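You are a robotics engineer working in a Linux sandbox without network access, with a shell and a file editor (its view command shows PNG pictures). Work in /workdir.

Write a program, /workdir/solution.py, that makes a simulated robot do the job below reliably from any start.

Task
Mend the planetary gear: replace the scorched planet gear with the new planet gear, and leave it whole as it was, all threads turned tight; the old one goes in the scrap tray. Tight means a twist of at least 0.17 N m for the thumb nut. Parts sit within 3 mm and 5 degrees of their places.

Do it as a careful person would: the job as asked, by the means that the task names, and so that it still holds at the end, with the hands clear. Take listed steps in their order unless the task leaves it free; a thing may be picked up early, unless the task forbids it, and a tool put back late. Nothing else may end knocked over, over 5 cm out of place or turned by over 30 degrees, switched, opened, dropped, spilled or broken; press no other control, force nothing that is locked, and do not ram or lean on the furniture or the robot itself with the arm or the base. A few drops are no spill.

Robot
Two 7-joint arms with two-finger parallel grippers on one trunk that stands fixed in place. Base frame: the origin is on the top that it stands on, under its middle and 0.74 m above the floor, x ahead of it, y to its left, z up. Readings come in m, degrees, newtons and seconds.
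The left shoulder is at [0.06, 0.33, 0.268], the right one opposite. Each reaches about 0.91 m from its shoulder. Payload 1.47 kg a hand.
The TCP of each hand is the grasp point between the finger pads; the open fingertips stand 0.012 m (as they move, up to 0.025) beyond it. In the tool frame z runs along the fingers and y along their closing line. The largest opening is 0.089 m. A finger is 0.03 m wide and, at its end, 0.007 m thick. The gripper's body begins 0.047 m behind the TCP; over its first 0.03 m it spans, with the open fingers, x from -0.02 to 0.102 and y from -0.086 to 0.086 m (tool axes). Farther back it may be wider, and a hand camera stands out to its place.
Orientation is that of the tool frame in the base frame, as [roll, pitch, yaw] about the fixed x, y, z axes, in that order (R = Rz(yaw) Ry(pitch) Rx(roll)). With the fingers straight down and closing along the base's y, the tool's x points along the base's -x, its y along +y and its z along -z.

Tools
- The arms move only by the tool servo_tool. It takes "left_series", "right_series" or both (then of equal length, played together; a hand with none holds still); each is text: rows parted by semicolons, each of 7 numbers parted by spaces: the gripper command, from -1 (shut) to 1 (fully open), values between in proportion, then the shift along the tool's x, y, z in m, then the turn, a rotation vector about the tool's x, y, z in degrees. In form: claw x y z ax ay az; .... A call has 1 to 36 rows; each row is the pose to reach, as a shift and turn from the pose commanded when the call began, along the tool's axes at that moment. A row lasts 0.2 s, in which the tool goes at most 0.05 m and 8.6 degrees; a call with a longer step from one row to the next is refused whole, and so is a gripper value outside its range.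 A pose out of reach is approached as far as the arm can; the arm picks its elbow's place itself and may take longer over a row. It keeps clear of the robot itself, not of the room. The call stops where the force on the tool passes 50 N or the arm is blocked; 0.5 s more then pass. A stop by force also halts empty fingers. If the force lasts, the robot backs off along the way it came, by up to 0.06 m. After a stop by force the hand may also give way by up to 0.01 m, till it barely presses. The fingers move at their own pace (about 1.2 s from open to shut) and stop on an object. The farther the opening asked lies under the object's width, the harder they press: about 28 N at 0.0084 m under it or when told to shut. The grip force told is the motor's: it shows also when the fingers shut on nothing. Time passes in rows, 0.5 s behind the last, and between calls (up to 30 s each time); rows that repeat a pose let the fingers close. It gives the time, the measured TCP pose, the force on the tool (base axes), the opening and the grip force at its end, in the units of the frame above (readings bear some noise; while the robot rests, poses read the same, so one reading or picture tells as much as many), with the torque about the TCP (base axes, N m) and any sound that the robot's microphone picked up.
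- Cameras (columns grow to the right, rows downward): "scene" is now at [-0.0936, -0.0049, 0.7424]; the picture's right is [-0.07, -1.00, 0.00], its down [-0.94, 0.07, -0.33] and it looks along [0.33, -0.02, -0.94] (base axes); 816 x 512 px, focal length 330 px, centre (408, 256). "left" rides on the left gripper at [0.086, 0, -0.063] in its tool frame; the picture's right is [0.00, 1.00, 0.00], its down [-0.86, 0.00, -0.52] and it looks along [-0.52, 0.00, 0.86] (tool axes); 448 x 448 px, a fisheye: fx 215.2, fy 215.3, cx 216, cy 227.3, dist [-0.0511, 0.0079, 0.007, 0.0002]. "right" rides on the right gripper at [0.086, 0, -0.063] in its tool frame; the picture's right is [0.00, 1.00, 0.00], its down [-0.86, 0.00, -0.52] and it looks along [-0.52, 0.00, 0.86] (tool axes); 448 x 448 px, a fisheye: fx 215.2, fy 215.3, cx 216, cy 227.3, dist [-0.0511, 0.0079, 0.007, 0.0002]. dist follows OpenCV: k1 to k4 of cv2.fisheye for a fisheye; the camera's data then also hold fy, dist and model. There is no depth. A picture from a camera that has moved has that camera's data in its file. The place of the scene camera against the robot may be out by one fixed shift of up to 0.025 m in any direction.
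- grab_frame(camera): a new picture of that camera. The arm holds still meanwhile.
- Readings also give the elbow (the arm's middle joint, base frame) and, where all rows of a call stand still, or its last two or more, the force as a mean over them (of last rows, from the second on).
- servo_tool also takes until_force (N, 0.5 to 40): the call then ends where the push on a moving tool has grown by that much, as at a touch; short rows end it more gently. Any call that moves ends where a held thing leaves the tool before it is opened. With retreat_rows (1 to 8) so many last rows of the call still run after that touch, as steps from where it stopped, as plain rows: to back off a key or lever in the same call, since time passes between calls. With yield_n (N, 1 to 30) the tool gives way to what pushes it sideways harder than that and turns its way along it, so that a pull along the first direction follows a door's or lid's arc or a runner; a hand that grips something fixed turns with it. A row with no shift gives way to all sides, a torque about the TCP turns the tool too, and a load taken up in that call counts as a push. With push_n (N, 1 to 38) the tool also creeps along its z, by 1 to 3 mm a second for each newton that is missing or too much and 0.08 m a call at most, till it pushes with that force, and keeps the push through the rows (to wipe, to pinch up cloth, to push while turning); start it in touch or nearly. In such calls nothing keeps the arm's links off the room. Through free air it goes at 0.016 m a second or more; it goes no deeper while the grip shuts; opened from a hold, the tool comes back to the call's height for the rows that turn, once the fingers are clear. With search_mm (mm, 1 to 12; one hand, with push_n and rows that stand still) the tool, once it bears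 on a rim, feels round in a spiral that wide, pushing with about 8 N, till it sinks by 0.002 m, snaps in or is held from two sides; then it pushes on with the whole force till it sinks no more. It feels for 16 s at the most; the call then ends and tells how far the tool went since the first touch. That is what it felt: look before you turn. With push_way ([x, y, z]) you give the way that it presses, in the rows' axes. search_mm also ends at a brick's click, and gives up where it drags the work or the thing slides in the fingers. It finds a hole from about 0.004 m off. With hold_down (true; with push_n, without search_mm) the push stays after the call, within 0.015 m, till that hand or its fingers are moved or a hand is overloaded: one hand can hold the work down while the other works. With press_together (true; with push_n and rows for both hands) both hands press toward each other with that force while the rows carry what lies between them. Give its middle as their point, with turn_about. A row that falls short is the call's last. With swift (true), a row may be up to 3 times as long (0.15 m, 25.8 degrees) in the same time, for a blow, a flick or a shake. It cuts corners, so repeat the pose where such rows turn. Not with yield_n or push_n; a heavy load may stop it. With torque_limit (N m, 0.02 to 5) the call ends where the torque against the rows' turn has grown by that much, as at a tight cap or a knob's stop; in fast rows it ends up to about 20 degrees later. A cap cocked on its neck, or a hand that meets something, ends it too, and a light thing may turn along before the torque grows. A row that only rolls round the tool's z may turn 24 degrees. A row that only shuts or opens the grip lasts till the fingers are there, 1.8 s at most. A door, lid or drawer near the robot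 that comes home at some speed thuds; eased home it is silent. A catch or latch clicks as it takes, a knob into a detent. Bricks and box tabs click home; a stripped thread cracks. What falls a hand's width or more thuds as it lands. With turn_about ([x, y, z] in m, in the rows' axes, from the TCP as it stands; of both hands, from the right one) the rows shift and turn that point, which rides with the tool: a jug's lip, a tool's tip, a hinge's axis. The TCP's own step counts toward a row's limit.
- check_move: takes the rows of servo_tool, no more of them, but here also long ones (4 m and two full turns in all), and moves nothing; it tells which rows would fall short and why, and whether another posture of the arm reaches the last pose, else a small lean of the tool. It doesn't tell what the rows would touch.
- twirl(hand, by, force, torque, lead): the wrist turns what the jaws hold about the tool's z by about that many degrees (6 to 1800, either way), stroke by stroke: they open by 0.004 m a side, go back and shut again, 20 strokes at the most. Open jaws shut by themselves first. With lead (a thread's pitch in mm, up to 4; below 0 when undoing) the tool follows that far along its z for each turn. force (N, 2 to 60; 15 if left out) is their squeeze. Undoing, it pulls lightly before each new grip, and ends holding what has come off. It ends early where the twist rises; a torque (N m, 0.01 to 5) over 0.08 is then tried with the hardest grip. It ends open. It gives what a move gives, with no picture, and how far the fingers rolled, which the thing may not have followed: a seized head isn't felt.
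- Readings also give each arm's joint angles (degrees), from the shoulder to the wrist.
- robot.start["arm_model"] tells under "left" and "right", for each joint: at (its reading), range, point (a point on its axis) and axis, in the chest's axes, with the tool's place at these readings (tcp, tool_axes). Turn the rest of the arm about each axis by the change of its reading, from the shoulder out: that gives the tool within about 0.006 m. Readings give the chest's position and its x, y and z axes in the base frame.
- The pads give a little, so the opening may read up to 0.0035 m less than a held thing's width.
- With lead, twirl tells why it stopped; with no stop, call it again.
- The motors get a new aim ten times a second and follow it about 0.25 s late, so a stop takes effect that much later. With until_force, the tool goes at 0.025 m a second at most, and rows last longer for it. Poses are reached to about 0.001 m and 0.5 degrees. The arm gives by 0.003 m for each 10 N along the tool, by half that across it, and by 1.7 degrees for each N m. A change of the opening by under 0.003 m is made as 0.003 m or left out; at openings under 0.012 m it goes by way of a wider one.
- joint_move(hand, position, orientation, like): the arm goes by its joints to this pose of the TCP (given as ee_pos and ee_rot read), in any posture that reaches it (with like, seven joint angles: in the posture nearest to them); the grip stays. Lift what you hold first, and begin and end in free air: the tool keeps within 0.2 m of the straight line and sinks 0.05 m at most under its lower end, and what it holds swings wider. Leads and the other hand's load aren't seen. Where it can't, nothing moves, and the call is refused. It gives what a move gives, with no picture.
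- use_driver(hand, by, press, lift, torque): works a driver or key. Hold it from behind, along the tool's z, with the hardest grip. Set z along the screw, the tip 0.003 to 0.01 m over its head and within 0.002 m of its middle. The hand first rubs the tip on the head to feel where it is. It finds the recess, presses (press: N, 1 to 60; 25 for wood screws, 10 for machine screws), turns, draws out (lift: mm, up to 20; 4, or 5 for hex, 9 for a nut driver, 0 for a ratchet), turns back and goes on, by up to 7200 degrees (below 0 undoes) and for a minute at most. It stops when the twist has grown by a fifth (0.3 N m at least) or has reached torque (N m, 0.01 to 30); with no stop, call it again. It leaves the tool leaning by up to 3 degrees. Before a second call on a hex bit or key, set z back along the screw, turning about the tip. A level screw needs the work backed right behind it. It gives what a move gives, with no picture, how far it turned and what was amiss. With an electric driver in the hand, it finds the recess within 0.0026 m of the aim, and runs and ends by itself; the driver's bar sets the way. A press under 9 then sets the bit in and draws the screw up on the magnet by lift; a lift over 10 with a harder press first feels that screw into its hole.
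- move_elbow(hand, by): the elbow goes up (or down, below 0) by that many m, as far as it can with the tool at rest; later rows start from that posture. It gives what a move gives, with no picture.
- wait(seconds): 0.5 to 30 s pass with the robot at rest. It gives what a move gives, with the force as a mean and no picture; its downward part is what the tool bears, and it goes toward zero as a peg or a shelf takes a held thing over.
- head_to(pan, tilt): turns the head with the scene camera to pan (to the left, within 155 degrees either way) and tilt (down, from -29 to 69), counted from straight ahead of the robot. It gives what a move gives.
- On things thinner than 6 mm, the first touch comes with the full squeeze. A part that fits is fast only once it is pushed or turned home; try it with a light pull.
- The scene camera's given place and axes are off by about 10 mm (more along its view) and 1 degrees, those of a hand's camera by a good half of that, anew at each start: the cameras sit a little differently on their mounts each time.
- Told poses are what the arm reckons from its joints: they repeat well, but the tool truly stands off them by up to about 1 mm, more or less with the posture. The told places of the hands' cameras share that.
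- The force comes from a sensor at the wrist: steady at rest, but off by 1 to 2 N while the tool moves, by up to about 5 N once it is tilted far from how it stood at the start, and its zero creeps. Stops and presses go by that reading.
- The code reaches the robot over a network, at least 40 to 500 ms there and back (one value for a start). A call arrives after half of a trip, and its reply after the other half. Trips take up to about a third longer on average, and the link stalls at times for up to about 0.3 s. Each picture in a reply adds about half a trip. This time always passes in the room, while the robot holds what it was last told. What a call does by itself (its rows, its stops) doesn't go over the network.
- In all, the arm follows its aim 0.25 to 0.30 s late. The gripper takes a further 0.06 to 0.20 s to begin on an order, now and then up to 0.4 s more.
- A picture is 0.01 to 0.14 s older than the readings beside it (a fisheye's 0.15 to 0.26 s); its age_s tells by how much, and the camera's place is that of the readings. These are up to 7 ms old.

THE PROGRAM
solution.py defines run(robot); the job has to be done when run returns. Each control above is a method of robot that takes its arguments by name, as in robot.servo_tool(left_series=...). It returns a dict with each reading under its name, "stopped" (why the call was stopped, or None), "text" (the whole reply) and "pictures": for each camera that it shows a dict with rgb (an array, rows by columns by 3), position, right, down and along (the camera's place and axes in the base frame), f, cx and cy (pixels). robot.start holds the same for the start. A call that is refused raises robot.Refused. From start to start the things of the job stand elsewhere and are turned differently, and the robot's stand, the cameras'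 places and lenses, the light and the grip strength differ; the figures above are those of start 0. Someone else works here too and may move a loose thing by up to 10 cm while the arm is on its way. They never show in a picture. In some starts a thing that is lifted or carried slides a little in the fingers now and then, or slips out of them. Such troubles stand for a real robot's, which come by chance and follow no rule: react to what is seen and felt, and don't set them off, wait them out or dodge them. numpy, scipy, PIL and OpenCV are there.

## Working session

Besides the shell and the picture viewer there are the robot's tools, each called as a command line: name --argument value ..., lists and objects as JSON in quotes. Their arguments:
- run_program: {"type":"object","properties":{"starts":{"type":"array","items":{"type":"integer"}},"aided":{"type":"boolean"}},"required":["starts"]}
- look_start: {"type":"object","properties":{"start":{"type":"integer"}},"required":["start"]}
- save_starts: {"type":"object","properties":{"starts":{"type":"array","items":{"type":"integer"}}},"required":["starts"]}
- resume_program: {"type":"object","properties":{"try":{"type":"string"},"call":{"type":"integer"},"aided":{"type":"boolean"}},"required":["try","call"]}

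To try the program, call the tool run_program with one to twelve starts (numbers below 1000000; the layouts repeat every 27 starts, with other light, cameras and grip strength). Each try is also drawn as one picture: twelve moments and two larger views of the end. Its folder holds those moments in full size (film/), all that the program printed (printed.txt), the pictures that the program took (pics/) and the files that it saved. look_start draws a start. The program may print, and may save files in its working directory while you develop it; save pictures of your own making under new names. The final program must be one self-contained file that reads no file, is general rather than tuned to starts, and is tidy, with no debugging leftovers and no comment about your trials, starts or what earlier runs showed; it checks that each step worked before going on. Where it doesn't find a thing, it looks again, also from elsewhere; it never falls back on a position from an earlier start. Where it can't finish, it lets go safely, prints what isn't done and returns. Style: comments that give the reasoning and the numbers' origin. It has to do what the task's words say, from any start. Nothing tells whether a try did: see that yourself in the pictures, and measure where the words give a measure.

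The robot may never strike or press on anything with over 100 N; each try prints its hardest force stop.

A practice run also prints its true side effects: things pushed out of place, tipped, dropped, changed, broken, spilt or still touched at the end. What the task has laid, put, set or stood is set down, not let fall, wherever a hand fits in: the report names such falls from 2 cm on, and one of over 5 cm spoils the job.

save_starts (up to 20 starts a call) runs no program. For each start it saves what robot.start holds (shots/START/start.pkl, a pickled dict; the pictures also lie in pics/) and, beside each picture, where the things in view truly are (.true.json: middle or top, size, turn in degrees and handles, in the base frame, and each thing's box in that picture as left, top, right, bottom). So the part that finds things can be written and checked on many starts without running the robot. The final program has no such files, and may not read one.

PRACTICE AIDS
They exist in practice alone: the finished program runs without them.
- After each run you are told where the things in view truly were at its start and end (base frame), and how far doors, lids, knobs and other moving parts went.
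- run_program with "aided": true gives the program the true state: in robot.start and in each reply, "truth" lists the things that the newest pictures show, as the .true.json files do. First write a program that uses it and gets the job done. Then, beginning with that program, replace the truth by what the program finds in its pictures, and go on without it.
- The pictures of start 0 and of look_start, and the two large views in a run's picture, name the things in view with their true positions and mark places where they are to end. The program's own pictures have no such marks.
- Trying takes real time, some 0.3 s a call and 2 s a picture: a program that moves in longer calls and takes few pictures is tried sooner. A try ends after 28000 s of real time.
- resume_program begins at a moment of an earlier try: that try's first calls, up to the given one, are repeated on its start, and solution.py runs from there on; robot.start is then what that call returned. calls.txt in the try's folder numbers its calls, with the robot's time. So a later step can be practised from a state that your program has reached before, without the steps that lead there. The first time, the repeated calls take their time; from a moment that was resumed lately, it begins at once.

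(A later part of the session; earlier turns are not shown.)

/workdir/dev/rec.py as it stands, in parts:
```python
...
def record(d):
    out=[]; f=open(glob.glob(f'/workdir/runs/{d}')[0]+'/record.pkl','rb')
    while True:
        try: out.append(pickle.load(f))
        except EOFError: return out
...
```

```bash
cd /workdir && cat src/b_vision.py; cat src/z_dev.py; cat build.sh; cat dev/ed.py dev/rec.py dev/v0.py
```

```text
# ---------------------------------------------------------------------------------- seeing

class View:
    """A picture that can be sampled at points of the room.

    mount corrects the told camera: a shift and a rotation vector, both in its own axes.
    mat is the mat's hue in this camera. Colours count from it, which cancels the colour cast.
    """

    def __init__(self, picture, mount=np.zeros(6), mat=None):
        self.picture, self.mat = picture, mat
        self.rgb = picture['rgb'].astype(np.float32)
        self.told_place = np.array(picture['position'], float)
        self.told_axes = np.array([picture[k] for k in ('right', 'down', 'along')], float).T
        self.place, self.axes = self.mounted(mount)
        # A fisheye's corners are black.
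        self.clear = ndimage.minimum_filter(cv2.blur(self.rgb.max(-1), (5, 5)), 5) > 7

    def mounted(self, mount):
        return (self.told_place + self.told_axes @ mount[:3],
                self.told_axes @ Rotation.from_rotvec(mount[3:6]).as_matrix())

    def rays(self, xy, z):
        """Directions to the points, in the camera's axes."""
        z = np.broadcast_to(z, xy.shape[:-1])[..., None]
        return (np.concatenate([xy, z], -1) - self.place) @ self.axes

    def pixels(self, xy, z):
        ray, picture = self.rays(xy, z), self.picture
        if picture.get('model') == 'fisheye':
            off = length(ray[..., :2]) + 1e-12
            angle = np.arctan2(off, ray[..., 2])
            scale = angle * np.polyval([*picture['dist'][::-1], 1], angle ** 2) / off
        else:
            scale = 1 / np.maximum(ray[..., 2], 1e-3)
        focal = [picture['f'], picture.get('fy', picture['f'])]
        return (ray[..., :2] * scale[..., None] * focal + [picture['cx'], picture['cy']]).astype(np.float32)

    def hide(self, points):
        """Count what lies behind the hull of these points as unseen."""
        hull = cv2.convexHull(self.pixels(points[:, :2], points[:, 2])).round().astype(np.int32)
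        self.clear &= cv2.fillConvexPoly(np.ones(self.clear.shape, np.uint8), hull, 0) > 0

    def sample(self, xy, z):
        return cv2.remap(self.rgb, self.pixels(xy, z), None, cv2.INTER_CUBIC).clip(0)

    def sees(self, xy, z):
        return cv2.remap(self.clear.astype(np.uint8), self.pixels(xy, z), None, cv2.INTER_NEAREST) > 0

    def learn_mat(self, centre):
        """Take the commonest hue round the gear's base plate (0.09 to its sides) for the mat's."""
        xy = grid(centre, 0.19, 0.003)
        hues = hue(self.sample(xy, 0))[self.sees(xy, 0) & (length(xy - centre) > 0.12)]
        trials = hues[::len(hues) // 200 + 1]
        near = length(trials[:, None] - hues) < 0.05
        self.mat = hues[near[near.sum(1).argmax()]].mean(0)

    def masks(self, xy, z):
        """What the points of a patch look like.

        Counted from the green mat, whose own hue scatters by 0.04, anything grey lies at about
        (0.24, 0.15), the brown planet at (0.7, -0.25), and red at 0.7 or more with blue above 0.
        """
        rgb, seen = cv2.GaussianBlur(self.sample(xy, z), (0, 0), 0.7), self.sees(xy, z)
        tint = hue(rgb) - self.mat
        red, blue = tint[..., 0], tint[..., 1]
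        mat = seen & (length(tint) < 0.12)
        light = rgb[..., 1] / (np.median(rgb[..., 1][mat]) if mat.any() else self.rgb.mean())
        grey = ~mat & (length(tint - [0.24, 0.15]) < 0.22)
        return {'seen': seen, 'mat': mat, 'grey': grey,
                'dark': grey & (light < 1.05), 'light': grey & (light > 1.05),
                'red': (red > 0.55) & (blue > 0),
                'brown': (red > 0.45) & (red < 1.1) & (blue < 0) & (blue > -0.7)}


def hue(rgb):
    """Red and blue against green, as logarithms; the 8 grey levels tame the grain of dark places."""
    level = np.log(rgb + 8)
    return level[..., [0, 2]] - level[..., [1]]


def blueness(rgb):
    return rgb[..., 2] - rgb[..., 0]


def redness(rgb):
    return rgb[..., 0] - rgb[..., 1]


def darkness(rgb):
    return -rgb.mean(-1)


def stencil(outline, band):
    """A kernel that gives the mean inside an outline less the mean in a band round it.

    outline holds each point's distance from it, below 0 inside.
    """
    inside, round_it = outline < 0, (outline > band[0]) & (outline < band[1])
    return (inside / inside.sum() - round_it / round_it.sum()).astype(np.float32)


def correlate(image, kernel):
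    return cv2.filter2D(image.astype(np.float32), -1, kernel, borderType=cv2.BORDER_CONSTANT)


def edge_points(view, centre, z, radius, slack, signal, angles):
    """Where signal falls most steeply outward, along spokes; and how steeply."""
    step, margin = 0.0002, 10
    reach = round(slack / step) + margin
    radii = radius + np.arange(-reach, reach + 1) * step
    spokes = unit(angles)
    profile = signal(view.sample(centre + spokes[:, None] * radii[:, None], z))
    fall = -ndimage.gaussian_filter1d(profile, 2.5, axis=1, order=1)
    rows, peak = np.arange(len(spokes)), fall[:, margin:-margin].argmax(1) + margin
    before, top, after = (fall[rows, peak + k] for k in (-1, 0, 1))
    between = np.clip(0.5 * (after - before) / (2 * top - before - after + 1e-9), -1, 1)
    return centre + spokes * (radii[peak] + step * between)[:, None], top


def fit_circle(view, centre, z, radius, signal, angles=np.arange(0, 360, 6)):
    """Centre, radius and scatter of a round edge that lies within 2 mm of the guess."""
    design = np.c_[unit(angles), np.ones(len(angles))]
    for slack in (0.002, 0.0014, 0.001):
        points, steep = edge_points(view, centre, z, radius, slack, signal, angles)
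        radii, miss = length(points - centre), np.zeros(len(angles))
        for _ in range(5):
            weight = np.clip(steep / (np.median(steep) + 1e-9), 0.01, 1) / np.hypot(1, miss / 0.0003)
            fit = np.linalg.lstsq(design * weight[:, None], radii * weight, rcond=None)[0]
            miss = radii - design @ fit
        centre, radius = centre + fit[:2], max(fit[2], 0.002)
    return centre, radius, np.median(abs(miss))


def phase(values, angles, order):
    """Azimuth of one of `order` evenly spaced peaks, and their strength against the values' spread."""
    wave = np.mean((values - values.mean()) * np.exp(1j * order * np.radians(angles)))
    return np.degrees(np.angle(wave)) / order, abs(wave) / (values.std() + 1e-9)


def round_trip(view, centre, z, radii):
    """Azimuths, and the colour there averaged over the radii."""
    angles = np.arange(0, 360, 0.5)
    return angles, view.sample(centre + unit(angles)[:, None] * np.linspace(*radii, 6)[:, None], z).mean(1)


def find_ring(view, near, within):
    """Centre and apparent radius of the blue ring gear, or None."""
    step = 0.001 if within < 0.1 else 0.002
    xy = grid(near, within + 0.1, step)
    rgb = view.sample(xy, RING_TOP)
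    blue = blueness(rgb) / (rgb.mean(-1) + 20)
    radii, best = length(grid((0, 0), 0.095, step)), (0.25, None)
    # An uncalibrated camera's height is out by up to 7 %, and the ring's size with it.
    for radius in RING_RADIUS + np.arange(-0.006, 0.007, 0.003):
        score = correlate(blue, stencil(np.where(radii < radius - 0.007, 1, radii - radius), (0.002, 0.008)))
        score[length(xy - near) > within] = 0
        if score.max() > best[0]:
            best = score.max(), (xy.reshape(-1, 2)[score.argmax()], radius)
    return best[1]


def calibrate(pictures, near):
    """The hand camera's mount and the ring's centre, from pictures of the ring at varied poses."""
    fit = np.array([0, 0, 0, 0, 0, 0, *near, RING_RADIUS])
    angles = np.arange(0, 360, 2)
    for first in (True, False, False):
        sightings = []
        for picture in pictures:
            view = View(picture, fit[:6])
            ring = find_ring(view, near, 0.03) if first else (fit[6:8], fit[8])
            if ring is None:
                continue
            points, steep = edge_points(view, ring[0], RING_TOP, ring[1], 0.003 if first else 0.0015,
                                        blueness, angles)
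            # Where the ring's outer wall faces the camera, it would be taken for the top's edge.
            sheer = ((view.place[:2] - points) * unit(angles)).sum(1) < 0
            sightings.append((view, view.rays(points[sheer & (steep > 0.5 * np.percentile(steep, 70))], RING_TOP)))
        if len(sightings) < 5:
            raise Trouble('the hand camera does not see the ring gear')

        def misses(guess):
            parts = []
            for view, rays in sightings:
                place, axes = view.mounted(guess)
                rays = rays @ axes.T
                points = place[:2] + rays[:, :2] * (RING_TOP - place[2]) / rays[:, 2:]
                parts.append((length(points - guess[6:8]) - guess[8]) / 0.0003)
            # The told spread of the mount keeps the fit from wandering where pictures say little.
            return np.concatenate(parts + [guess[:3] / 0.003, guess[3:6] / 0.005,
                                           (guess[8:] - RING_RADIUS) / 0.00005])

        fit = least_squares(misses, fit, loss='soft_l1', x_scale='jac').x
    if np.median(abs(misses(fit))) > 1.5:
        raise Trouble('the pictures of the ring gear do not agree')
    return fit[:6], fit[6:8]


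def find_top(view, kind, near, foot, within=0.004):
    """The middle of a part's top face, to about 0.2 mm, or None if no such face is there."""
    z = foot + kind.height
    if kind.bore:
        step = 0.0004
        xy = grid(near, within + kind.bore + 0.004, step)
        kernel = stencil(length(grid((0, 0), kind.bore + 0.003, step)) - kind.bore, (0.0005, 0.003))
        score = correlate(-np.log(view.sample(xy, z).mean(-1) + 8), kernel)
        score[length(xy - near) > within] = 0
        if score.max() < 0.12:
            return None
        centre, radius, scatter = fit_circle(view, xy.reshape(-1, 2)[score.argmax()], z, kind.bore, darkness)
        fits = abs(radius - kind.bore) < 0.0007 and scatter < 0.0003
    else:
        # Only the rim's far half stands against the background; the near half borders its wall.
        angles = azimuth(near - view.place[:2]) + np.arange(-100, 101, 4)
        spokes, top = unit(angles), kind.radius - 0.001
        trials = grid(near, within, 0.001).reshape(-1, 1, 2)
        inner, outer = (redness(view.sample(trials + spokes * (top + k), z)).mean(1) for k in (-0.001, 0.001))
        if (inner - outer).max() < 20:
            return None
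        centre, radius, scatter = fit_circle(view, trials[(inner - outer).argmax(), 0], z, top, redness, angles)
        fits = abs(radius - top) < 0.0015 and scatter < 0.0004
    return centre if fits else None


def find_turn(view, kind, centre, foot):
    """Azimuth of a planet's tooth or of a carrier's arm; 0 for a round part; None if they lack."""
    if kind in (NEW, OLD):
        angles, rgb = round_trip(view, centre, foot + TOOTH_TOP, (0.0215, 0.024))
        turn, strength = phase(rgb[:, 0], angles, TEETH)
    elif kind is CARRIER:
        angles, rgb = round_trip(view, centre, foot + kind.waist, (0.028, 0.038))
        turn, strength = phase(np.clip(length(hue(rgb) - view.mat), 0.06, 0.18), angles, 3)
    else:
        return 0.0
    return turn if strength > 0.25 else None


def outline(kind, xy, turn):
    """Distance from a part's widest outline, below 0 inside."""
    if kind is not CARRIER:
        return length(xy) - kind.radius
    arms = [turned(xy, -turn - 120 * k) for k in range(3)]
    return np.min([np.hypot(a[..., 0] - a[..., 0].clip(0, STUD_RADIUS), a[..., 1]) for a in arms], 0) - 0.010


def find_shapes(view, kind, near, within, foot=0.0):
    """Places that show a part's colour in its outline, the likeliest first."""
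    step = 0.002
    xy = grid(near, within + kind.radius + 0.03, step)
    masks = view.masks(xy, foot + kind.waist)
    patch = grid((0, 0), kind.radius + 0.02, step)
    # The band begins 5 mm out, as the part's wall and hub reach beyond the outline when seen aslant.
    score = np.max([correlate(masks[kind.colour] & masks['seen'], stencil(outline(kind, patch, turn), (0.005, 0.016)))
                    for turn in (range(0, 120, 8) if kind is CARRIER else [0])], 0)
    score = cv2.GaussianBlur(score, (0, 0), 1)
    # Mat all round tells a part from a picture of one in the leaflet.
    band = (length(patch) > kind.radius + 0.005) & (length(patch) < kind.radius + 0.02)
    on_mat = correlate(masks['mat'], (band / band.sum()).astype(np.float32))
    peaks = ((score == ndimage.maximum_filter(score, 11)) & (score > 0.45) & (on_mat > 0.3)
             & (length(xy - near) < within))
    return list(xy[peaks][np.argsort(-(score + on_mat)[peaks])])


def find_loose(view, kind, near, within, foot=0.0):
    """Middle and turn of each part of a kind that stands upright in view, the nearest first."""
    found = []
    for place in find_shapes(view, kind, near, within, foot):
        centre = find_top(view, kind, place, foot, 0.006)
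        turn = None if centre is None else find_turn(view, kind, centre, foot)
        if turn is not None:
            found.append((centre, turn))
    return sorted(found, key=lambda part: length(part[0] - near))


def find_tray(view, near, within):
    """Middle and turn of the red tray, or None. What the hand hides counts neither way."""
    step = 0.003
    xy = grid(near, within + 0.1, step)
    masks = view.masks(xy, TRAY_RIM)
    red = (masks['red'] - 0.5) * masks['seen']
    patch, best = grid((0, 0), 0.095, step), (0.5, None)
    for turn in range(0, 180, 4):
        score = correlate(red, stencil((abs(turned(patch, -turn)) - TRAY_HALF).max(-1), (0.002, 0.016)))
        score[length(xy - near) > within] = 0
        if score.max() > best[0]:
            best = score.max(), (xy.reshape(-1, 2)[score.argmax()], turn)
    return best[1]


def find_studs(views, centre):
    """Azimuths of the three studs, from the nuts on them; that of the scorched planet comes first."""
    angles = np.arange(0, 360, 1.0)
    # A nut's bore is a dark spot that stays on the studs' circle, at the nut's height, in every view.
    spot = 0
    for view in views:
        for radius, sign in ((0.0015, -1), (0.0055, 1)):
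            points = centre + STUD_RADIUS * unit(angles)[:, None] + radius * unit(np.arange(0, 360, 30))
            spot = spot + sign * np.log(view.sample(points, NUT.seat + NUT.height).mean(-1) + 8).mean(1)
    studs = spot.reshape(3, -1).sum(0).argmax() + np.array([0., 120, 240])
    offsets = [wrap(azimuth(top - centre) - stud) for view in views for stud in studs
               if (top := find_top(view, NUT, centre + STUD_RADIUS * unit(stud), NUT.seat, 0.002)) is not None]
    if len(offsets) < len(views):
        raise Trouble('the thumb nuts are not to be seen')
    studs += np.median(offsets)
    brown = []
    for stud in studs:
        xy = grid(centre + STUD_RADIUS * unit(stud), 0.02, 0.001)
        brown.append(np.mean([view.masks(xy, OLD.seat + TOOTH_TOP)['brown'].mean() for view in views]))
    if max(brown) < 0.08 or max(brown) < 2 * np.median(brown):
        raise Trouble('no planet looks scorched')
    return wrap(np.roll(studs, -np.argmax(brown)))


def meshing_turn(view, centre, stud):
    """Azimuth that a tooth of the planet on this stud must have to stand in a gap of the ring."""
    angles, rgb = round_trip(view, centre, RING_TOP, (RING_PITCH_RADIUS - 0.0015, RING_PITCH_RADIUS + 0.0015))
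    gap = phase(-blueness(rgb), angles, RING_TEETH)[0]
    return stud + (gap - stud) * RING_TEETH / TEETH




# ======== development recorder (not part of the final program)
import pickle, traceback
_LOG = open('log.txt', 'w', buffering=1)
_STATE = {'t': 0, 'n': 0, 'pic': 0}


def _fmt(v):
    if isinstance(v, np.ndarray):
        return '[' + ' '.join('%.4f' % x if abs(x) < 0.5 else '%.1f' % x for x in v.ravel()) + ']'
    if isinstance(v, (np.floating, float)):
        return '%.4f' % v
    if isinstance(v, (tuple, list)):
        return '(' + ', '.join(_fmt(x) for x in v) + ')'
    return str(v)[:160]


def note(*a):
    print('%4.0fs c%d p%d' % (_STATE['t'], _STATE['n'], _STATE['pic']), *map(_fmt, a), file=_LOG)


class _Recorder:
    def __init__(self, robot):
        self._robot, self.start, self.Refused = robot, robot.start, robot.Refused
        self._file = open('record.pkl', 'wb')
        pickle.dump(('start', {}, dict(robot.start)), self._file)

    def __getattr__(self, name):
        def call(**kw):
            _STATE['n'] += 1
            try:
                r = getattr(self._robot, name)(**kw)
            except self._robot.Refused as e:
                note('REFUSED', name, str(e))
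                pickle.dump((name, kw, str(e)), self._file)
                raise
            _STATE['t'] = r.get('t', _STATE['t'])
            _STATE['pic'] += name == 'grab_frame'
            pickle.dump((name, kw, dict(r)), self._file)
            self._file.flush()
            st = r.get('stopped')
            if st and 'until_force' not in kw:
                note('STOPPED', name, st)
            sound = [l for l in r['text'].split('\n') if 'sound' in l.lower() or 'hear' in l.lower()]
            if sound:
                note('SOUND', sound)
            return r
        return call


_run = run


def run(robot):
    try:
        _run(_Recorder(robot))
        note('END')
    except Exception as e:
        note('CRASH', repr(e))
        traceback.print_exc(file=_LOG)
        print('CRASH', repr(e)[:200])
cat src/a_head.py src/b_vision.py src/c_arm.py src/d_job.py > main.py
cat main.py src/z_dev.py > solution.py
python -c "import ast;ast.parse(open('solution.py').read())"
def sub(path,old,new,count=1):
    s=open(path).read(); assert s.count(old)>=1,(path,old[:60]); assert count!=1 or s.count(old)==1,('many',old[:60]); open(path,'w').write(s.replace(old,new))
def between(path,a,b,new):
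    s=open(path).read(); i=s.index(a); j=s.index(b,i+1); open(path,'w').write(s[:i]+new+s[j:])
A,B,C,D='src/a_head.py','src/b_vision.py','src/c_arm.py','src/d_job.py'
import pickle,sys,glob,numpy as np,cv2
sys.path[:0]=['/workdir','/workdir/dev']
from v0 import save
np.set_printoptions(linewidth=200,suppress=True,precision=2)
def record(d):
    out=[]; f=open(glob.glob(f'/workdir/runs/{d}')[0]+'/record.pkl','rb')
    while True:
        try: out.append(pickle.load(f))
        except EOFError: return out
def pictures(rec):
    """1-based list of (picture, last reading, truth, call number)"""
    out=[None]; last=rec[0][2]
    for n,(name,kw,r) in enumerate(rec):
        if isinstance(r,dict) and 'left_ee_pos' in r: last=r
        if name=='grab_frame': out.append((r['pictures'][kw['camera']],last,r.get('truth'),n,kw['camera']))
    return out
import math, pickle, glob
import numpy as np, cv2
from scipy.spatial.transform import Rotation as Rot
from scipy.optimize import least_squares
def unit(a):
    a=np.radians(a); return np.stack([np.cos(a),np.sin(a)],-1)
class View:
    def __init__(s,pic,mount=np.zeros(6)):
        s.pic=pic; s.rgb=pic['rgb'].astype(np.float32)
        R=np.array([pic['right'],pic['down'],pic['along']],float).T
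        s.p=np.array(pic['position'],float)+R@mount[:3]; s.R=R@Rot.from_rotvec(mount[3:6]).as_matrix()
        s.fish=pic.get('model')=='fisheye'; s.f=np.array([pic['f'],pic.get('fy',pic['f'])]); s.c=np.array([pic['cx'],pic['cy']]); s.k=np.array(pic.get('dist',[0,0,0,0]),float)
        if len(mount)>6: s.f=s.f*(1+mount[6]); s.c=s.c+mount[7:9]; s.k[0]+=mount[9]
    def proj(s,P):
        q=(np.asarray(P,float)-s.p)@s.R
        if not s.fish: return q[...,:2]/q[...,2:]*s.f+s.c
        r=np.hypot(q[...,0],q[...,1])+1e-12; t=np.arctan2(r,q[...,2]); t2=t*t
        td=t*(1+t2*(s.k[0]+t2*(s.k[1]+t2*(s.k[2]+t2*s.k[3]))))
        return q[...,:2]*(td/r)[...,None]*s.f+s.c
    def sample(s,xy,z):
        uv=s.proj(np.concatenate([xy,np.broadcast_to(z,xy.shape[:-1])[...,None]],-1)).astype(np.float32)
        return cv2.remap(s.rgb,uv[...,0],uv[...,1],cv2.INTER_CUBIC)
    def ortho(s,c,z,half,res):
        t=np.arange(-round(half/res),round(half/res)+1)*res
        xy=np.stack(np.meshgrid(c[0]-t,c[1]-t,indexing='ij'),-1)
        return s.sample(xy,z),xy
def load(f):
    r=pickle.load(open(glob.glob(f+'*.pkl')[0],'rb')); return list(r['pictures'].values())[0],r['truth']
def T(tr,name): return [t for t in tr if t['name']==name]
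def save(ims,cols,out='/tmp/m.png',gain=1):
    ims=[np.clip(i*float(gain),0,255).astype(np.uint8) for i in ims]; ims=[i if i.ndim==3 else np.dstack([i]*3) for i in ims]
    H=max(i.shape[0] for i in ims);W=max(i.shape[1] for i in ims)
    ims=[np.pad(i,((0,H-i.shape[0]+1),(0,W-i.shape[1]+1),(0,0))) for i in ims]
    while len(ims)%cols: ims.append(np.zeros_like(ims[0]))
    cv2.imwrite(out,np.vstack([np.hstack(ims[i:i+cols]) for i in range(0,len(ims),cols)])[...,::-1])
def plot(x,y,xl,yl,title='',W=300,H=150):
    im=np.full((H,W,3),255,np.uint8); cv2.line(im,(0,int(H*yl[1]/(yl[1]-yl[0]))),(W,int(H*yl[1]/(yl[1]-yl[0]))),(200,200,200))
    for a,b in zip(x,y): cv2.circle(im,(int((a-xl[0])/(xl[1]-xl[0])*W),int((yl[1]-b)/(yl[1]-yl[0])*H)),1,(0,0,200),-1)
    cv2.putText(im,title,(2,12),0,0.4,(0,0,0)); return im
```

```bash
cd /workdir && ls runs | tail -20; cat runs/018_start8/log.txt | cut -c1-200
```

```text
015_start14
015_start17
015_start3
016_start1
016_start17
016_start19
016_start6
017_start17
018_start0
018_start1
018_start10
018_start11
018_start12
018_start2
018_start3
018_start4
018_start5
018_start7
018_start8
018_start9
  64s c60 p13 gripped hand wheel expected [-0.0002 0.0002] seen [-0.0005 -0.0001] F [0.4000 0.1000 0.3000]
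  66s c61 p13 SOUND (heard: pop)
  68s c64 p14 lifted hand wheel [-0.0008 -0.0003]
  72s c71 p16 over spot hand wheel [0.1550 -0.1171] 0.0000 [-0.0004 -0.0002]
  76s c73 p16 set down hand wheel 0.0002 stopped in row 8 (left hand): the force on the tool changed by as much as was asked; the commanded pose now lies on the row's line, as far along as the tool go
  80s c77 p17 parked ([0.1567 -0.1171], 0.0000) [0.1549 -0.1175] 0.0000
  92s c87 p18 gripped thumb nut expected [-0.0003 0.0001] seen [-0.0009 -0.0000] F [0.5 -1.0 0.2000]
 176s c107 p19 lifted thumb nut [-0.0011 -0.0000]
 182s c114 p21 over spot thumb nut [0.2030 0.1749] 0.0000 [-0.0008 -0.0001]
 186s c116 p21 set down thumb nut 0.0001 stopped in row 8 (left hand): the force on the tool changed by as much as was asked; the commanded pose now lies on the row's line, as far along as the tool go
 189s c120 p22 parked ([0.2038 0.1742], 0.0000) [0.2036 0.1746] 71.5000
 204s c132 p23 gripped thumb nut expected [-0.0005 -0.0003] seen [-0.0008 0.0001] F [-0.7 -1.6 0.2000]
 290s c152 p24 lifted thumb nut [-0.0007 -0.0000]
 295s c159 p26 over spot thumb nut [0.2230 -0.1051] 22.0000 [-0.0008 0.0000]
 299s c161 p26 set down thumb nut 0.0000 stopped in row 9 (left hand): the force on the tool changed by as much as was asked; the commanded pose now lies on the row's line, as far along as the tool go
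 303s c165 p27 parked ([0.2234 -0.1046], 0.0000) [0.2232 -0.1052] 93.3000
 314s c174 p28 gripped thumb nut expected [-0.0000 -0.0001] seen [-0.0005 0.0001] F [-0.7 -1.8 -0.1000]
 400s c194 p29 lifted thumb nut [0.0002 -0.0001]
 407s c201 p31 over spot thumb nut [0.1070 -0.0891] -66.0000 [0.0003 -0.0000]
 411s c203 p31 set down thumb nut 0.0004 stopped in row 8 (left hand): the force on the tool changed by as much as was asked; the commanded pose now lies on the row's line, as far along as the tool go
 414s c207 p32 parked ([0.1075 -0.0900], 0.0000) [0.1074 -0.0897] 5.6000
 426s c218 p33 gripped carrier expected [0.0006 0.0005] seen [0.0006 0.0002] F [-0.1000 -0.1000 -0.2000]
 431s c222 p34 lifted carrier [0.0006 0.0001]
 436s c229 p36 over spot carrier [0.2790 -0.2051] 0.0000 [0.0005 0.0002]
 440s c231 p36 set down carrier 0.0005 stopped in row 8 (left hand): the force on the tool changed by as much as was asked; the commanded pose now lies on the row's line, as far along as the tool got
 443s c235 p37 parked ([0.2795 -0.2058], 0.0113) [0.2797 -0.2055] -119.9299
 456s c246 p38 gripped scorched planet expected [0.0003 0.0002] seen None F [0.0000 -0.3000 0.0000]
 460s c250 p39 lifted scorched planet [0.0000 -0.0001]
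 464s c255 p40 tray ([0.0140 -0.1481], 0) ([0.0200 -0.1511], 0) [0.0140 -0.1481 0.0462 0.0000 0.0000 -0.0000]
 467s c260 p41 tray ([0.0200 -0.1511], 0) ([0.0200 -0.1511], 0) [0.0200 -0.1511 0.0462 0.0000 0.0000 -0.0000]
 471s c262 p41 set down scorched planet 0.0001 stopped in row 9 (left hand): the force on the tool changed by as much as was asked; the commanded pose now lies on the row's line, as far along as the t
 488s c283 p45 picked new planet expected [0.0004 -0.0001] seen [0.0001 -0.0001]
 493s c289 p46 hover new planet [0.0001 -0.0001] [-0.0002 -0.0000]
 499s c293 p46 probe new planet [0.0000 0.0000] miss [0.0000 -0.0002] then [-0.0001 -0.0005] foot 0.0290 F [0.2000 -0.2000 0.1000]
 502s c294 p46 home new planet 0 -0.0001 F [-0.2000 0.0000 0.5]
 505s c298 p47 fitted new planet None
 518s c312 p50 picked carrier expected [-0.0001 0.0004] seen [0.0005 0.0001]
 524s c318 p51 hover carrier [0.0005 0.0001] [0.0003 0.0000]
 532s c323 p51 probe carrier [0.0000 0.0000] miss [0.0000 0.0003] then [0.0002 -0.0004] foot 0.0658 F [-0.3000 -0.3000 -0.5]
 536s c325 p51 home carrier 0 0.0000 F [0.1000 -0.4000 1.0]
 539s c329 p52 fitted carrier None
 553s c343 p55 picked thumb nut expected [-0.0000 -0.0002] seen [-0.0005 0.0001]
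 558s c348 p56 hover thumb nut [-0.0005 0.0001] [-0.0006 0.0000]
 561s c350 p56 probe thumb nut [0.0000 0.0000] miss [0.0000 -0.0002] then [-0.0005 -0.0003] foot 0.0507 F [0.2000 0.1000 0.9]
 563s c351 p56 screw 0 0.0503 F [-0.8 -3.5 -0.1000] T 0.0000 -71.4875 False
 569s c353 p56 screw 1 0.0493 F [0.3000 -0.2000 0.2000] T -0.0100 -71.5000 False
 575s c355 p56 screw 2 0.0492 F [0.6 -0.4000 0.3000] T 0.0200 -71.5125 False
 580s c357 p56 screw 3 0.0485 F [0.0000 0.0000 0.3000] T 0.0200 -71.5125 False
 581s c358 p56 pull [1.6 -5.7 -10.5]
 588s c361 p56 screw 4 0.0479 F [-0.1000 -0.5 0.0000] T -0.0100 -71.5000 False
 593s c363 p56 screw 5 0.0477 F [0.1000 0.1000 0.7] T 0.0100 -71.4875 False
 600s c365 p56 screw 6 0.0465 F [-2.1 -2.4 -2.1] T 0.0000 -71.5000 False
 606s c367 p56 screw 7 0.0477 F [-3.8 -0.5 0.1000] T 0.0200 -71.5000 False
 611s c369 p56 screw 8 0.0476 F [-3.7 -0.7 0.2000] T 0.0000 -71.5000 False
 616s c371 p56 screw 9 0.0469 F [-3.2 -0.6 0.3000] T 0.0100 -71.5000 False
 623s c373 p56 screw 10 0.0464 F [-0.4000 1.0 2.4] T 0.0000 -71.5000 False
 631s c375 p56 screw 11 0.0448 F [-0.2000 -0.8 -0.1000] T -0.0100 -71.4875 False
 639s c377 p56 screw 12 0.0455 F [-0.2000 1.1 3.4] T -0.0200 -71.5000 False
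 648s c379 p56 screw 13 0.0444 F [0.1000 -1.5 0.1000] T -0.0400 -71.5000 False
 655s c381 p56 screw 14 0.0457 F [-4.1 -0.9 0.3000] T 0.0200 -71.5000 False
 660s c383 p56 STOPPED servo_tool stopped in row 5 (left hand): the torque grew by the amount asked; the commanded pose is now the measured one
 660s c383 p56 screw 15 0.0457 F [-0.6 -0.1000 0.3000] T -0.1100 44.9000 True
 668s c389 p56 tighten 0.16 0.14 0.20 0.32 0.27
 672s c393 p57 fitted thumb nut [-0.0001 0.0003]
 684s c407 p60 picked thumb nut expected [-0.0001 -0.0001] seen [-0.0003 -0.0000]
 689s c412 p61 hover thumb nut [-0.0003 -0.0000] [-0.0002 -0.0001]
 697s c417 p61 probe thumb nut [0.0000 0.0000] miss [0.0002 0.0005] then [-0.0001 -0.0007] foot 0.0509 F [-0.4000 -0.8 0.2000]
 699s c418 p61 screw 0 0.0505 F [0.1000 -0.3000 0.3000] T 0.0100 -71.5612 False
 705s c420 p61 screw 1 0.0494 F [-0.3000 -0.6 0.2000] T -0.0200 -71.5125 False
 710s c422 p61 screw 2 0.0489 F [-0.7 -0.3000 -0.1000] T 0.0000 -71.5125 False
 716s c424 p61 screw 3 0.0486 F [-0.5 -0.8 0.2000] T -0.0100 -71.5000 False
 717s c425 p61 pull [2.2 -5.3 -10.5]
 724s c428 p61 screw 4 0.0476 F [0.2000 0.4000 0.2000] T 0.0200 -71.5375 False
 729s c430 p61 screw 5 0.0478 F [-0.7 -0.7 0.0000] T -0.0100 -71.4875 False
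 736s c432 p61 screw 6 0.0472 F [-0.5 0.0000 0.9] T -0.0400 -71.5125 False
 741s c434 p61 screw 7 0.0467 F [-0.4000 -0.4000 0.1000] T 0.0100 -71.5000 False
 746s c436 p61 screw 8 0.0463 F [-0.4000 -0.3000 0.0000] T 0.0200 -71.5125 False
 752s c438 p61 screw 9 0.0458 F [-0.1000 -0.2000 0.1000] T 0.0100 -71.5250 False
 757s c440 p61 screw 10 0.0455 F [-0.4000 -0.3000 0.3000] T -0.0300 -71.5250 False
 764s c442 p61 screw 11 0.0453 F [0.0000 0.3000 0.1000] T -0.0100 -71.5250 False
 772s c444 p61 screw 12 0.0454 F [-0.2000 -0.4000 -0.1000] T 0.0100 -71.5375 False
 779s c446 p61 screw 13 0.0446 F [-0.3000 -3.6 0.0000] T 0.0100 -71.5000 False
 787s c448 p61 screw 14 0.0442 F [0.3000 -3.6 0.2000] T 0.0300 -71.5000 False
 792s c450 p61 STOPPED servo_tool stopped in row 5 (left hand): the torque grew by the amount asked; the commanded pose is now the measured one
 792s c450 p61 screw 15 0.0445 F [0.9 -2.3 0.0000] T -0.0800 43.2000 True
 799s c456 p61 tighten 0.21 0.12 0.30 0.18 0.28
 803s c460 p62 fitted thumb nut [0.0001 -0.0001]
 816s c474 p65 picked thumb nut expected [-0.0002 -0.0003] seen [-0.0008 0.0000]
 822s c479 p66 hover thumb nut [-0.0008 0.0000] [-0.0010 0.0000]
 826s c481 p66 probe thumb nut [0.0000 0.0000] miss [0.0002 0.0001] then [-0.0005 -0.0009] foot 0.0507 F [0.7 -0.3000 0.4000]
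 828s c482 p66 screw 0 0.0502 F [-0.6 -4.8 -0.5] T -0.0200 -71.5000 False
 834s c484 p66 screw 1 0.0487 F [0.4000 0.0000 -0.1000] T 0.0200 -71.5250 False
 839s c486 p66 screw 2 0.0491 F [0.7 3.1 2.2] T 0.0200 -71.5000 False
 845s c488 p66 screw 3 0.0481 F [0.2000 0.4000 0.4000] T -0.0300 -71.5000 False
 846s c489 p66 pull [1.7 -5.5 -11.4]
 852s c492 p66 screw 4 0.0477 F [-0.2000 2.6 2.1] T -0.0400 -71.5000 False
 858s c494 p66 screw 5 0.0476 F [0.2000 0.0000 0.3000] T 0.0100 -71.5125 False
 864s c496 p66 screw 6 0.0467 F [0.2000 0.1000 -0.2000] T -0.0100 -71.5125 False
 869s c498 p66 screw 7 0.0466 F [-0.2000 -0.5 0.1000] T -0.0200 -71.4875 False
 875s c500 p66 screw 8 0.0459 F [0.0000 1.7 -0.1000] T 0.0000 -71.5000 False
 880s c502 p66 screw 9 0.0459 F [-1.4 -0.2000 0.5] T -0.0400 -71.5000 False
 886s c504 p66 screw 10 0.0456 F [0.4000 -0.2000 0.5] T -0.0300 -71.5000 False
 894s c506 p66 screw 11 0.0450 F [-0.4000 -0.6 0.3000] T -0.0200 -71.4875 False
 902s c508 p66 screw 12 0.0443 F [0.8 -2.0 -2.2] T 0.0000 -71.5000 False
 910s c510 p66 screw 13 0.0453 F [-0.5 -1.2 0.0000] T -0.0300 -71.5375 False
 918s c512 p66 screw 14 0.0450 F [0.2000 -0.2000 -0.2000] T 0.0200 -71.5125 False
 923s c514 p66 STOPPED servo_tool stopped in row 5 (left hand): the torque grew by the amount asked; the commanded pose is now the measured one
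 923s c514 p66 screw 15 0.0452 F [-0.9 0.4000 0.6] T -0.1000 44.0000 True
 932s c522 p66 tighten 0.09 0.08 0.12 0.14 0.20 0.27 0.30
 936s c526 p67 fitted thumb nut [0.0001 0.0002]
 949s c540 p70 picked hand wheel expected [0.0004 0.0009] seen [-0.0007 -0.0001]
 954s c545 p71 hover hand wheel [-0.0007 -0.0001] [-0.0011 -0.0003]
 962s c550 p71 probe hand wheel [0.0000 0.0000] miss [-0.0004 -0.0008] then [0.0000 0.0006] foot 0.0685 F [-0.2000 -0.6 0.2000]
 966s c552 p71 SOUND (heard: snap)
 966s c552 p71 wheel True -0.0010 [-4.1 8.6 25.2]
 971s c557 p72 fitted hand wheel [0.0007 -0.0000]
 979s c559 p72 END
```

```bash
cd /workdir && ls runs/018_start8; cat runs/018_start8/printed.txt | head; python - <<'E'
import sys; sys.path.insert(0,'dev')
from rec import *
rec=record('018_start8')
for t in rec[0][2]['truth']: print(t)
print()
for t in rec[-1][2]['truth']: print(t)
print(rec[-1][2]['text'])
E
```

```text
calls.txt
film
film.png
log.txt
pics
printed.txt
record.pkl
solution.py
{'name': 'ring gear', 'centre': [0.155, 0.035, 0.022], 'size': [0.157, 0.158, 0.016], 'yaw': 0.0, 'tilt': 0, 'foot_top_z': [0.014, 0.03]}
{'name': 'planet gear', 'centre': [0.2, 0.035, 0.026], 'size': [0.05, 0.049, 0.024], 'yaw': 10.0, 'tilt': 0, 'foot_top_z': [0.014, 0.038]}
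{'name': 'planet gear', 'centre': [0.132, 0.074, 0.026], 'size': [0.05, 0.049, 0.024], 'yaw': 130.0, 'tilt': 0, 'foot_top_z': [0.014, 0.038]}
{'name': 'planet gear', 'centre': [0.182, -0.222, 0.012], 'size': [0.05, 0.049, 0.024], 'yaw': 122.0, 'tilt': 0, 'foot_top_z': [0.0, 0.024]}
{'name': 'sun gear', 'centre': [0.155, 0.035, 0.045], 'size': [0.05, 0.049, 0.062], 'yaw': 0.0, 'tilt': 0, 'foot_top_z': [0.014, 0.076]}
{'name': 'planet carrier', 'centre': [0.166, 0.035, 0.049], 'size': [0.1, 0.09, 0.02], 'yaw': -90.0, 'tilt': 0, 'foot_top_z': [0.039, 0.059]}
{'name': 'thumb nut', 'centre': [0.2, 0.035, 0.056], 'size': [0.023, 0.023, 0.022], 'yaw': -90.0, 'tilt': 0, 'foot_top_z': [0.045, 0.067]}
{'name': 'thumb nut', 'centre': [0.133, 0.074, 0.056], 'size': [0.023, 0.023, 0.022], 'yaw': -90.0, 'tilt': 0, 'foot_top_z': [0.045, 0.067]}
{'name': 'thumb nut', 'centre': [0.132, -0.004, 0.056], 'size': [0.023, 0.023, 0.022], 'yaw': -90.0, 'tilt': 0, 'foot_top_z': [0.045, 0.067]}
{'name': 'hand wheel', 'centre': [0.155, 0.035, 0.078], 'size': [0.039, 0.039, 0.027], 'yaw': 0.0, 'tilt': 0, 'foot_top_z': [0.064, 0.091]}
{'name': 'scorched planet gear', 'centre': [0.133, -0.004, 0.026], 'size': [0.05, 0.049, 0.024], 'yaw': -110.0, 'tilt': 0, 'foot_top_z': [0.014, 0.038]}
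{'name': 'scrap', 'top': [0.015, -0.151, 0.004], 'size': [0.114, 0.089], 'yaw': 177.0}
{'name': 'leaflet', 'centre': [0.368, 0.099, 0.133], 'size': [0.42, 0.193, 0.265], 'yaw': -88.0, 'tilt': 0, 'foot_top_z': [0.0, 0.265]}

{'name': 'ring gear', 'centre': [0.155, 0.035, 0.022], 'size': [0.157, 0.158, 0.016], 'yaw': 0.0, 'tilt': 0, 'foot_top_z': [0.014, 0.03]}
{'name': 'planet gear', 'centre': [0.2, 0.035, 0.026], 'size': [0.05, 0.049, 0.024], 'yaw': 10.0, 'tilt': 0, 'foot_top_z': [0.014, 0.038]}
{'name': 'planet gear', 'centre': [0.132, 0.074, 0.026], 'size': [0.05, 0.049, 0.024], 'yaw': 130.0, 'tilt': 0, 'foot_top_z': [0.014, 0.038]}
{'name': 'planet gear', 'centre': [0.133, -0.004, 0.026], 'size': [0.05, 0.049, 0.024], 'yaw': 171.0, 'tilt': 0, 'foot_top_z': [0.014, 0.038]}
{'name': 'sun gear', 'centre': [0.155, 0.035, 0.045], 'size': [0.05, 0.049, 0.062], 'yaw': 0.0, 'tilt': 0, 'foot_top_z': [0.014, 0.076]}
{'name': 'planet carrier', 'centre': [0.167, 0.035, 0.049], 'size': [0.1, 0.09, 0.02], 'yaw': -90.0, 'tilt': 0, 'foot_top_z': [0.039, 0.059]}
{'name': 'thumb nut', 'centre': [0.2, 0.035, 0.056], 'size': [0.023, 0.023, 0.022], 'yaw': 9.0, 'tilt': 0, 'foot_top_z': [0.045, 0.067]}
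{'name': 'thumb nut', 'centre': [0.133, 0.074, 0.056], 'size': [0.023, 0.023, 0.022], 'yaw': -29.0, 'tilt': 0, 'foot_top_z': [0.045, 0.067]}
{'name': 'thumb nut', 'centre': [0.133, -0.004, 0.056], 'size': [0.023, 0.023, 0.022], 'yaw': -75.0, 'tilt': 0, 'foot_top_z': [0.045, 0.067]}
{'name': 'hand wheel', 'centre': [0.155, 0.035, 0.078], 'size': [0.039, 0.039, 0.027], 'yaw': 0.0, 'tilt': 0, 'foot_top_z': [0.064, 0.091]}
{'name': 'scorched planet gear', 'centre': [0.021, -0.151, 0.016], 'size': [0.05, 0.049, 0.024], 'yaw': -170.0, 'tilt': 0, 'foot_top_z': [0.004, 0.028]}
{'name': 'scrap', 'top': [0.015, -0.151, 0.004], 'size': [0.114, 0.089], 'yaw': 177.0}
{'name': 'leaflet', 'centre': [0.419, -0.935, 0.133], 'size': [0.42, 0.193, 0.265], 'yaw': -90.0, 'tilt': 0, 'foot_top_z': [0.0, 0.265]}
{'name': 'wheel', 'centre': [0.094, 0.86, 0.025], 'size': [0.041, 0.041, 0.016], 'yaw': 0.0, 'tilt': 90, 'foot_top_z': [0.003, 0.046]}
{'name': 'leaflet', 'centre': [0.449, 0.995, 0.133], 'size': [0.42, 0.193, 0.265], 'yaw': -90.0, 'tilt': 0, 'foot_top_z': [0.0, 0.265]}
{'name': 'wheel chock', 'centre': [0.095, 0.86, 0.004], 'size': [0.032, 0.048, 0.008], 'yaw': -90.0, 'tilt': 0, 'foot_top_z': [0.0, 0.008]}
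t: 979.0
left_ee_pos: [0.2109, 0.8896, 0.3799]
left_ee_rot: [179.7, 0.0, -75.1]
left_ft_force: [-0.1, -0.2, 0.2]
left_torque: [0.03, -0.03, -0.03]
left_finger_gap: 0.0543
left_finger_force: 0.0
left_joint angles: [-102.7, 31.7, 48.4, 57.1, -23.7, 99.9, -138.3]
left_elbow: [0.0579, 0.5181, 0.4991]
right_ee_pos: [0.2103, -0.8902, 0.3799]
right_ee_rot: [179.9, 0.1, 75.1]
right_ft_force: [0.3, 0.1, -0.5]
right_torque: [-0.01, 0.03, 0.0]
right_finger_gap: 0.0888
right_finger_force: 0.0
right_joint angles: [-79.4, 25.3, 6.9, 58.3, -2.9, 96.5, -148.6]
right_elbow: [0.0979, -0.498, 0.511]
chest position: [-0.0001, -0.0, 0.2679]
chest axes: [[1.0, 0.0, 0.0], [0.0, 1.0, 0.0], [0.0, 0.0, 1.0]]
head pan, tilt: [-0.1, 68.6]
```

```bash
cd /workdir && for s in 1 2 3 10; do echo == $s; grep -v ' screw ' runs/018_start$s/log.txt | cut -c1-190 | tail -22; done
```

```text
== 1
Traceback (most recent call last):
  File "solution.py", line 1209, in run
    _run(_Recorder(robot))
    ~~~~^^^^^^^^^^^^^^^^^^
  File "solution.py", line 1152, in run
    Job(robot).work()
    ~~~~~~~~~~~~~~~^^
  File "solution.py", line 1137, in work
    self.take_off(self.old)
    ~~~~~~~~~~~~~^^^^^^^^^^
  File "solution.py", line 886, in take_off
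    arm.rise(arm.aim[2] + 0.02, 0.004)
    ~~~~~~~~^^^^^^^^^^^^^^^^^^^^^^^^^^
  File "solution.py", line 519, in rise
    self.go(self.aim + UP * (z - self.aim[2]), step)
    ~~~~~~~^^^^^^^^^^^^^^^^^^^^^^^^^^^^^^^^^^^^^^^^^
  File "solution.py", line 516, in go
    self.follow(line(self.aim, goal, step), opening)
    ~~~~~~~~~~~^^^^^^^^^^^^^^^^^^^^^^^^^^^^^^^^^^^^^
  File "solution.py", line 511, in follow
    raise Slipped(stopped)
<run_path>.Slipped: stopped in row 6 (right hand): the held thing left the tool; the commanded pose is now the measured one
== 2
 456s c251 p39 lifted scorched planet [-0.0004 -0.0003]
 463s c310 p40 tray ([0.2202 0.3351], 0) ([0.2292 0.3411], 92) [0.2530 0.3362 0.0506 0.0000 -12.0 -0.3842]
 468s c343 p41 tray ([0.2292 0.3411], 92) ([0.2262 0.3381], 88) [0.2380 0.3417 0.0506 0.0000 -12.0 -0.8]
 472s c345 p41 set down scorched planet -0.0003 stopped in row 8 (right hand): the force on the tool changed by as much as was asked; the commanded pose now lies on the row's line, as far al
 476s c368 p42 CRASH OutOfReach('no way leads there')
Traceback (most recent call last):
  File "solution.py", line 1209, in run
    _run(_Recorder(robot))
    ~~~~^^^^^^^^^^^^^^^^^^
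  File "solution.py", line 1152, in run
    Job(robot).work()
    ~~~~~~~~~~~~~~~^^
  File "solution.py", line 1139, in work
    self.pick_up(self.new)
    ~~~~~~~~~~~~^^^^^^^^^^
  File "solution.py", line 854, in pick_up
    over = self.stand_over(part)
  File "solution.py", line 809, in stand_over
    over = self.first_reachable(self.ranked([pose(part.place, kind.hang, yaw) for yaw in YAWS], kind))
  File "solution.py", line 762, in first_reachable
    raise OutOfReach('no way leads there')
<run_path>.OutOfReach: no way leads there
== 3
 532s c267 p41 tray ([0.2227 0.2415], 92) ([0.2227 0.2415], 92) [0.2227 0.2415 0.0466 0.0000 -0.0000 0.0000]
 537s c269 p41 set down scorched planet 0.0007 stopped in row 8 (right hand): the force on the tool changed by as much as was asked; the commanded pose now lies on the row's line, as far alo
 558s c288 p45 picked new planet expected [0.0000 0.0002] seen [-0.0002 0.0002]
 564s c294 p46 CRASH Slipped('the new planet has left the fingers')
Traceback (most recent call last):
  File "solution.py", line 1209, in run
    _run(_Recorder(robot))
    ~~~~^^^^^^^^^^^^^^^^^^
  File "solution.py", line 1152, in run
    Job(robot).work()
    ~~~~~~~~~~~~~~~^^
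  File "solution.py", line 1140, in work
    self.fit_planet()
    ~~~~~~~~~~~~~~~^^
  File "solution.py", line 1065, in fit_planet
    self.hover(yaw, NEW.seat)
    ~~~~~~~~~~^^^^^^^^^^^^^^^
  File "solution.py", line 1020, in hover
    seen = self.inspect(hold.part, hold.hang)
  File "solution.py", line 848, in inspect
    raise Slipped(f'the {part.kind.name} has left the fingers')
<run_path>.Slipped: the new planet has left the fingers
== 10
 876s c453 p61 pull [5.7 8.4 -12.3]
 964s c478 p61 STOPPED servo_tool stopped in row 8 (right hand): the torque grew by the amount asked; the commanded pose is now the measured one
 977s c489 p61 tighten 0.19 0.15 0.17 0.07 0.11 0.11 0.23 0.23 0.28 0.30
 981s c493 p62 fitted thumb nut [0.0009 -0.0004]
1000s c527 p66 CRASH OutOfReach('no way leads there')
Traceback (most recent call last):
  File "solution.py", line 1209, in run
    _run(_Recorder(robot))
    ~~~~^^^^^^^^^^^^^^^^^^
  File "solution.py", line 1152, in run
    Job(robot).work()
    ~~~~~~~~~~~~~~~^^
  File "solution.py", line 1144, in work
    self.pick_up(nut)
    ~~~~~~~~~~~~^^^^^
  File "solution.py", line 854, in pick_up
    over = self.stand_over(part)
  File "solution.py", line 809, in stand_over
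    over = self.first_reachable(self.ranked([pose(part.place, kind.hang, yaw) for yaw in YAWS], kind))
  File "solution.py", line 762, in first_reachable
    raise OutOfReach('no way leads there')
<run_path>.OutOfReach: no way leads there
```

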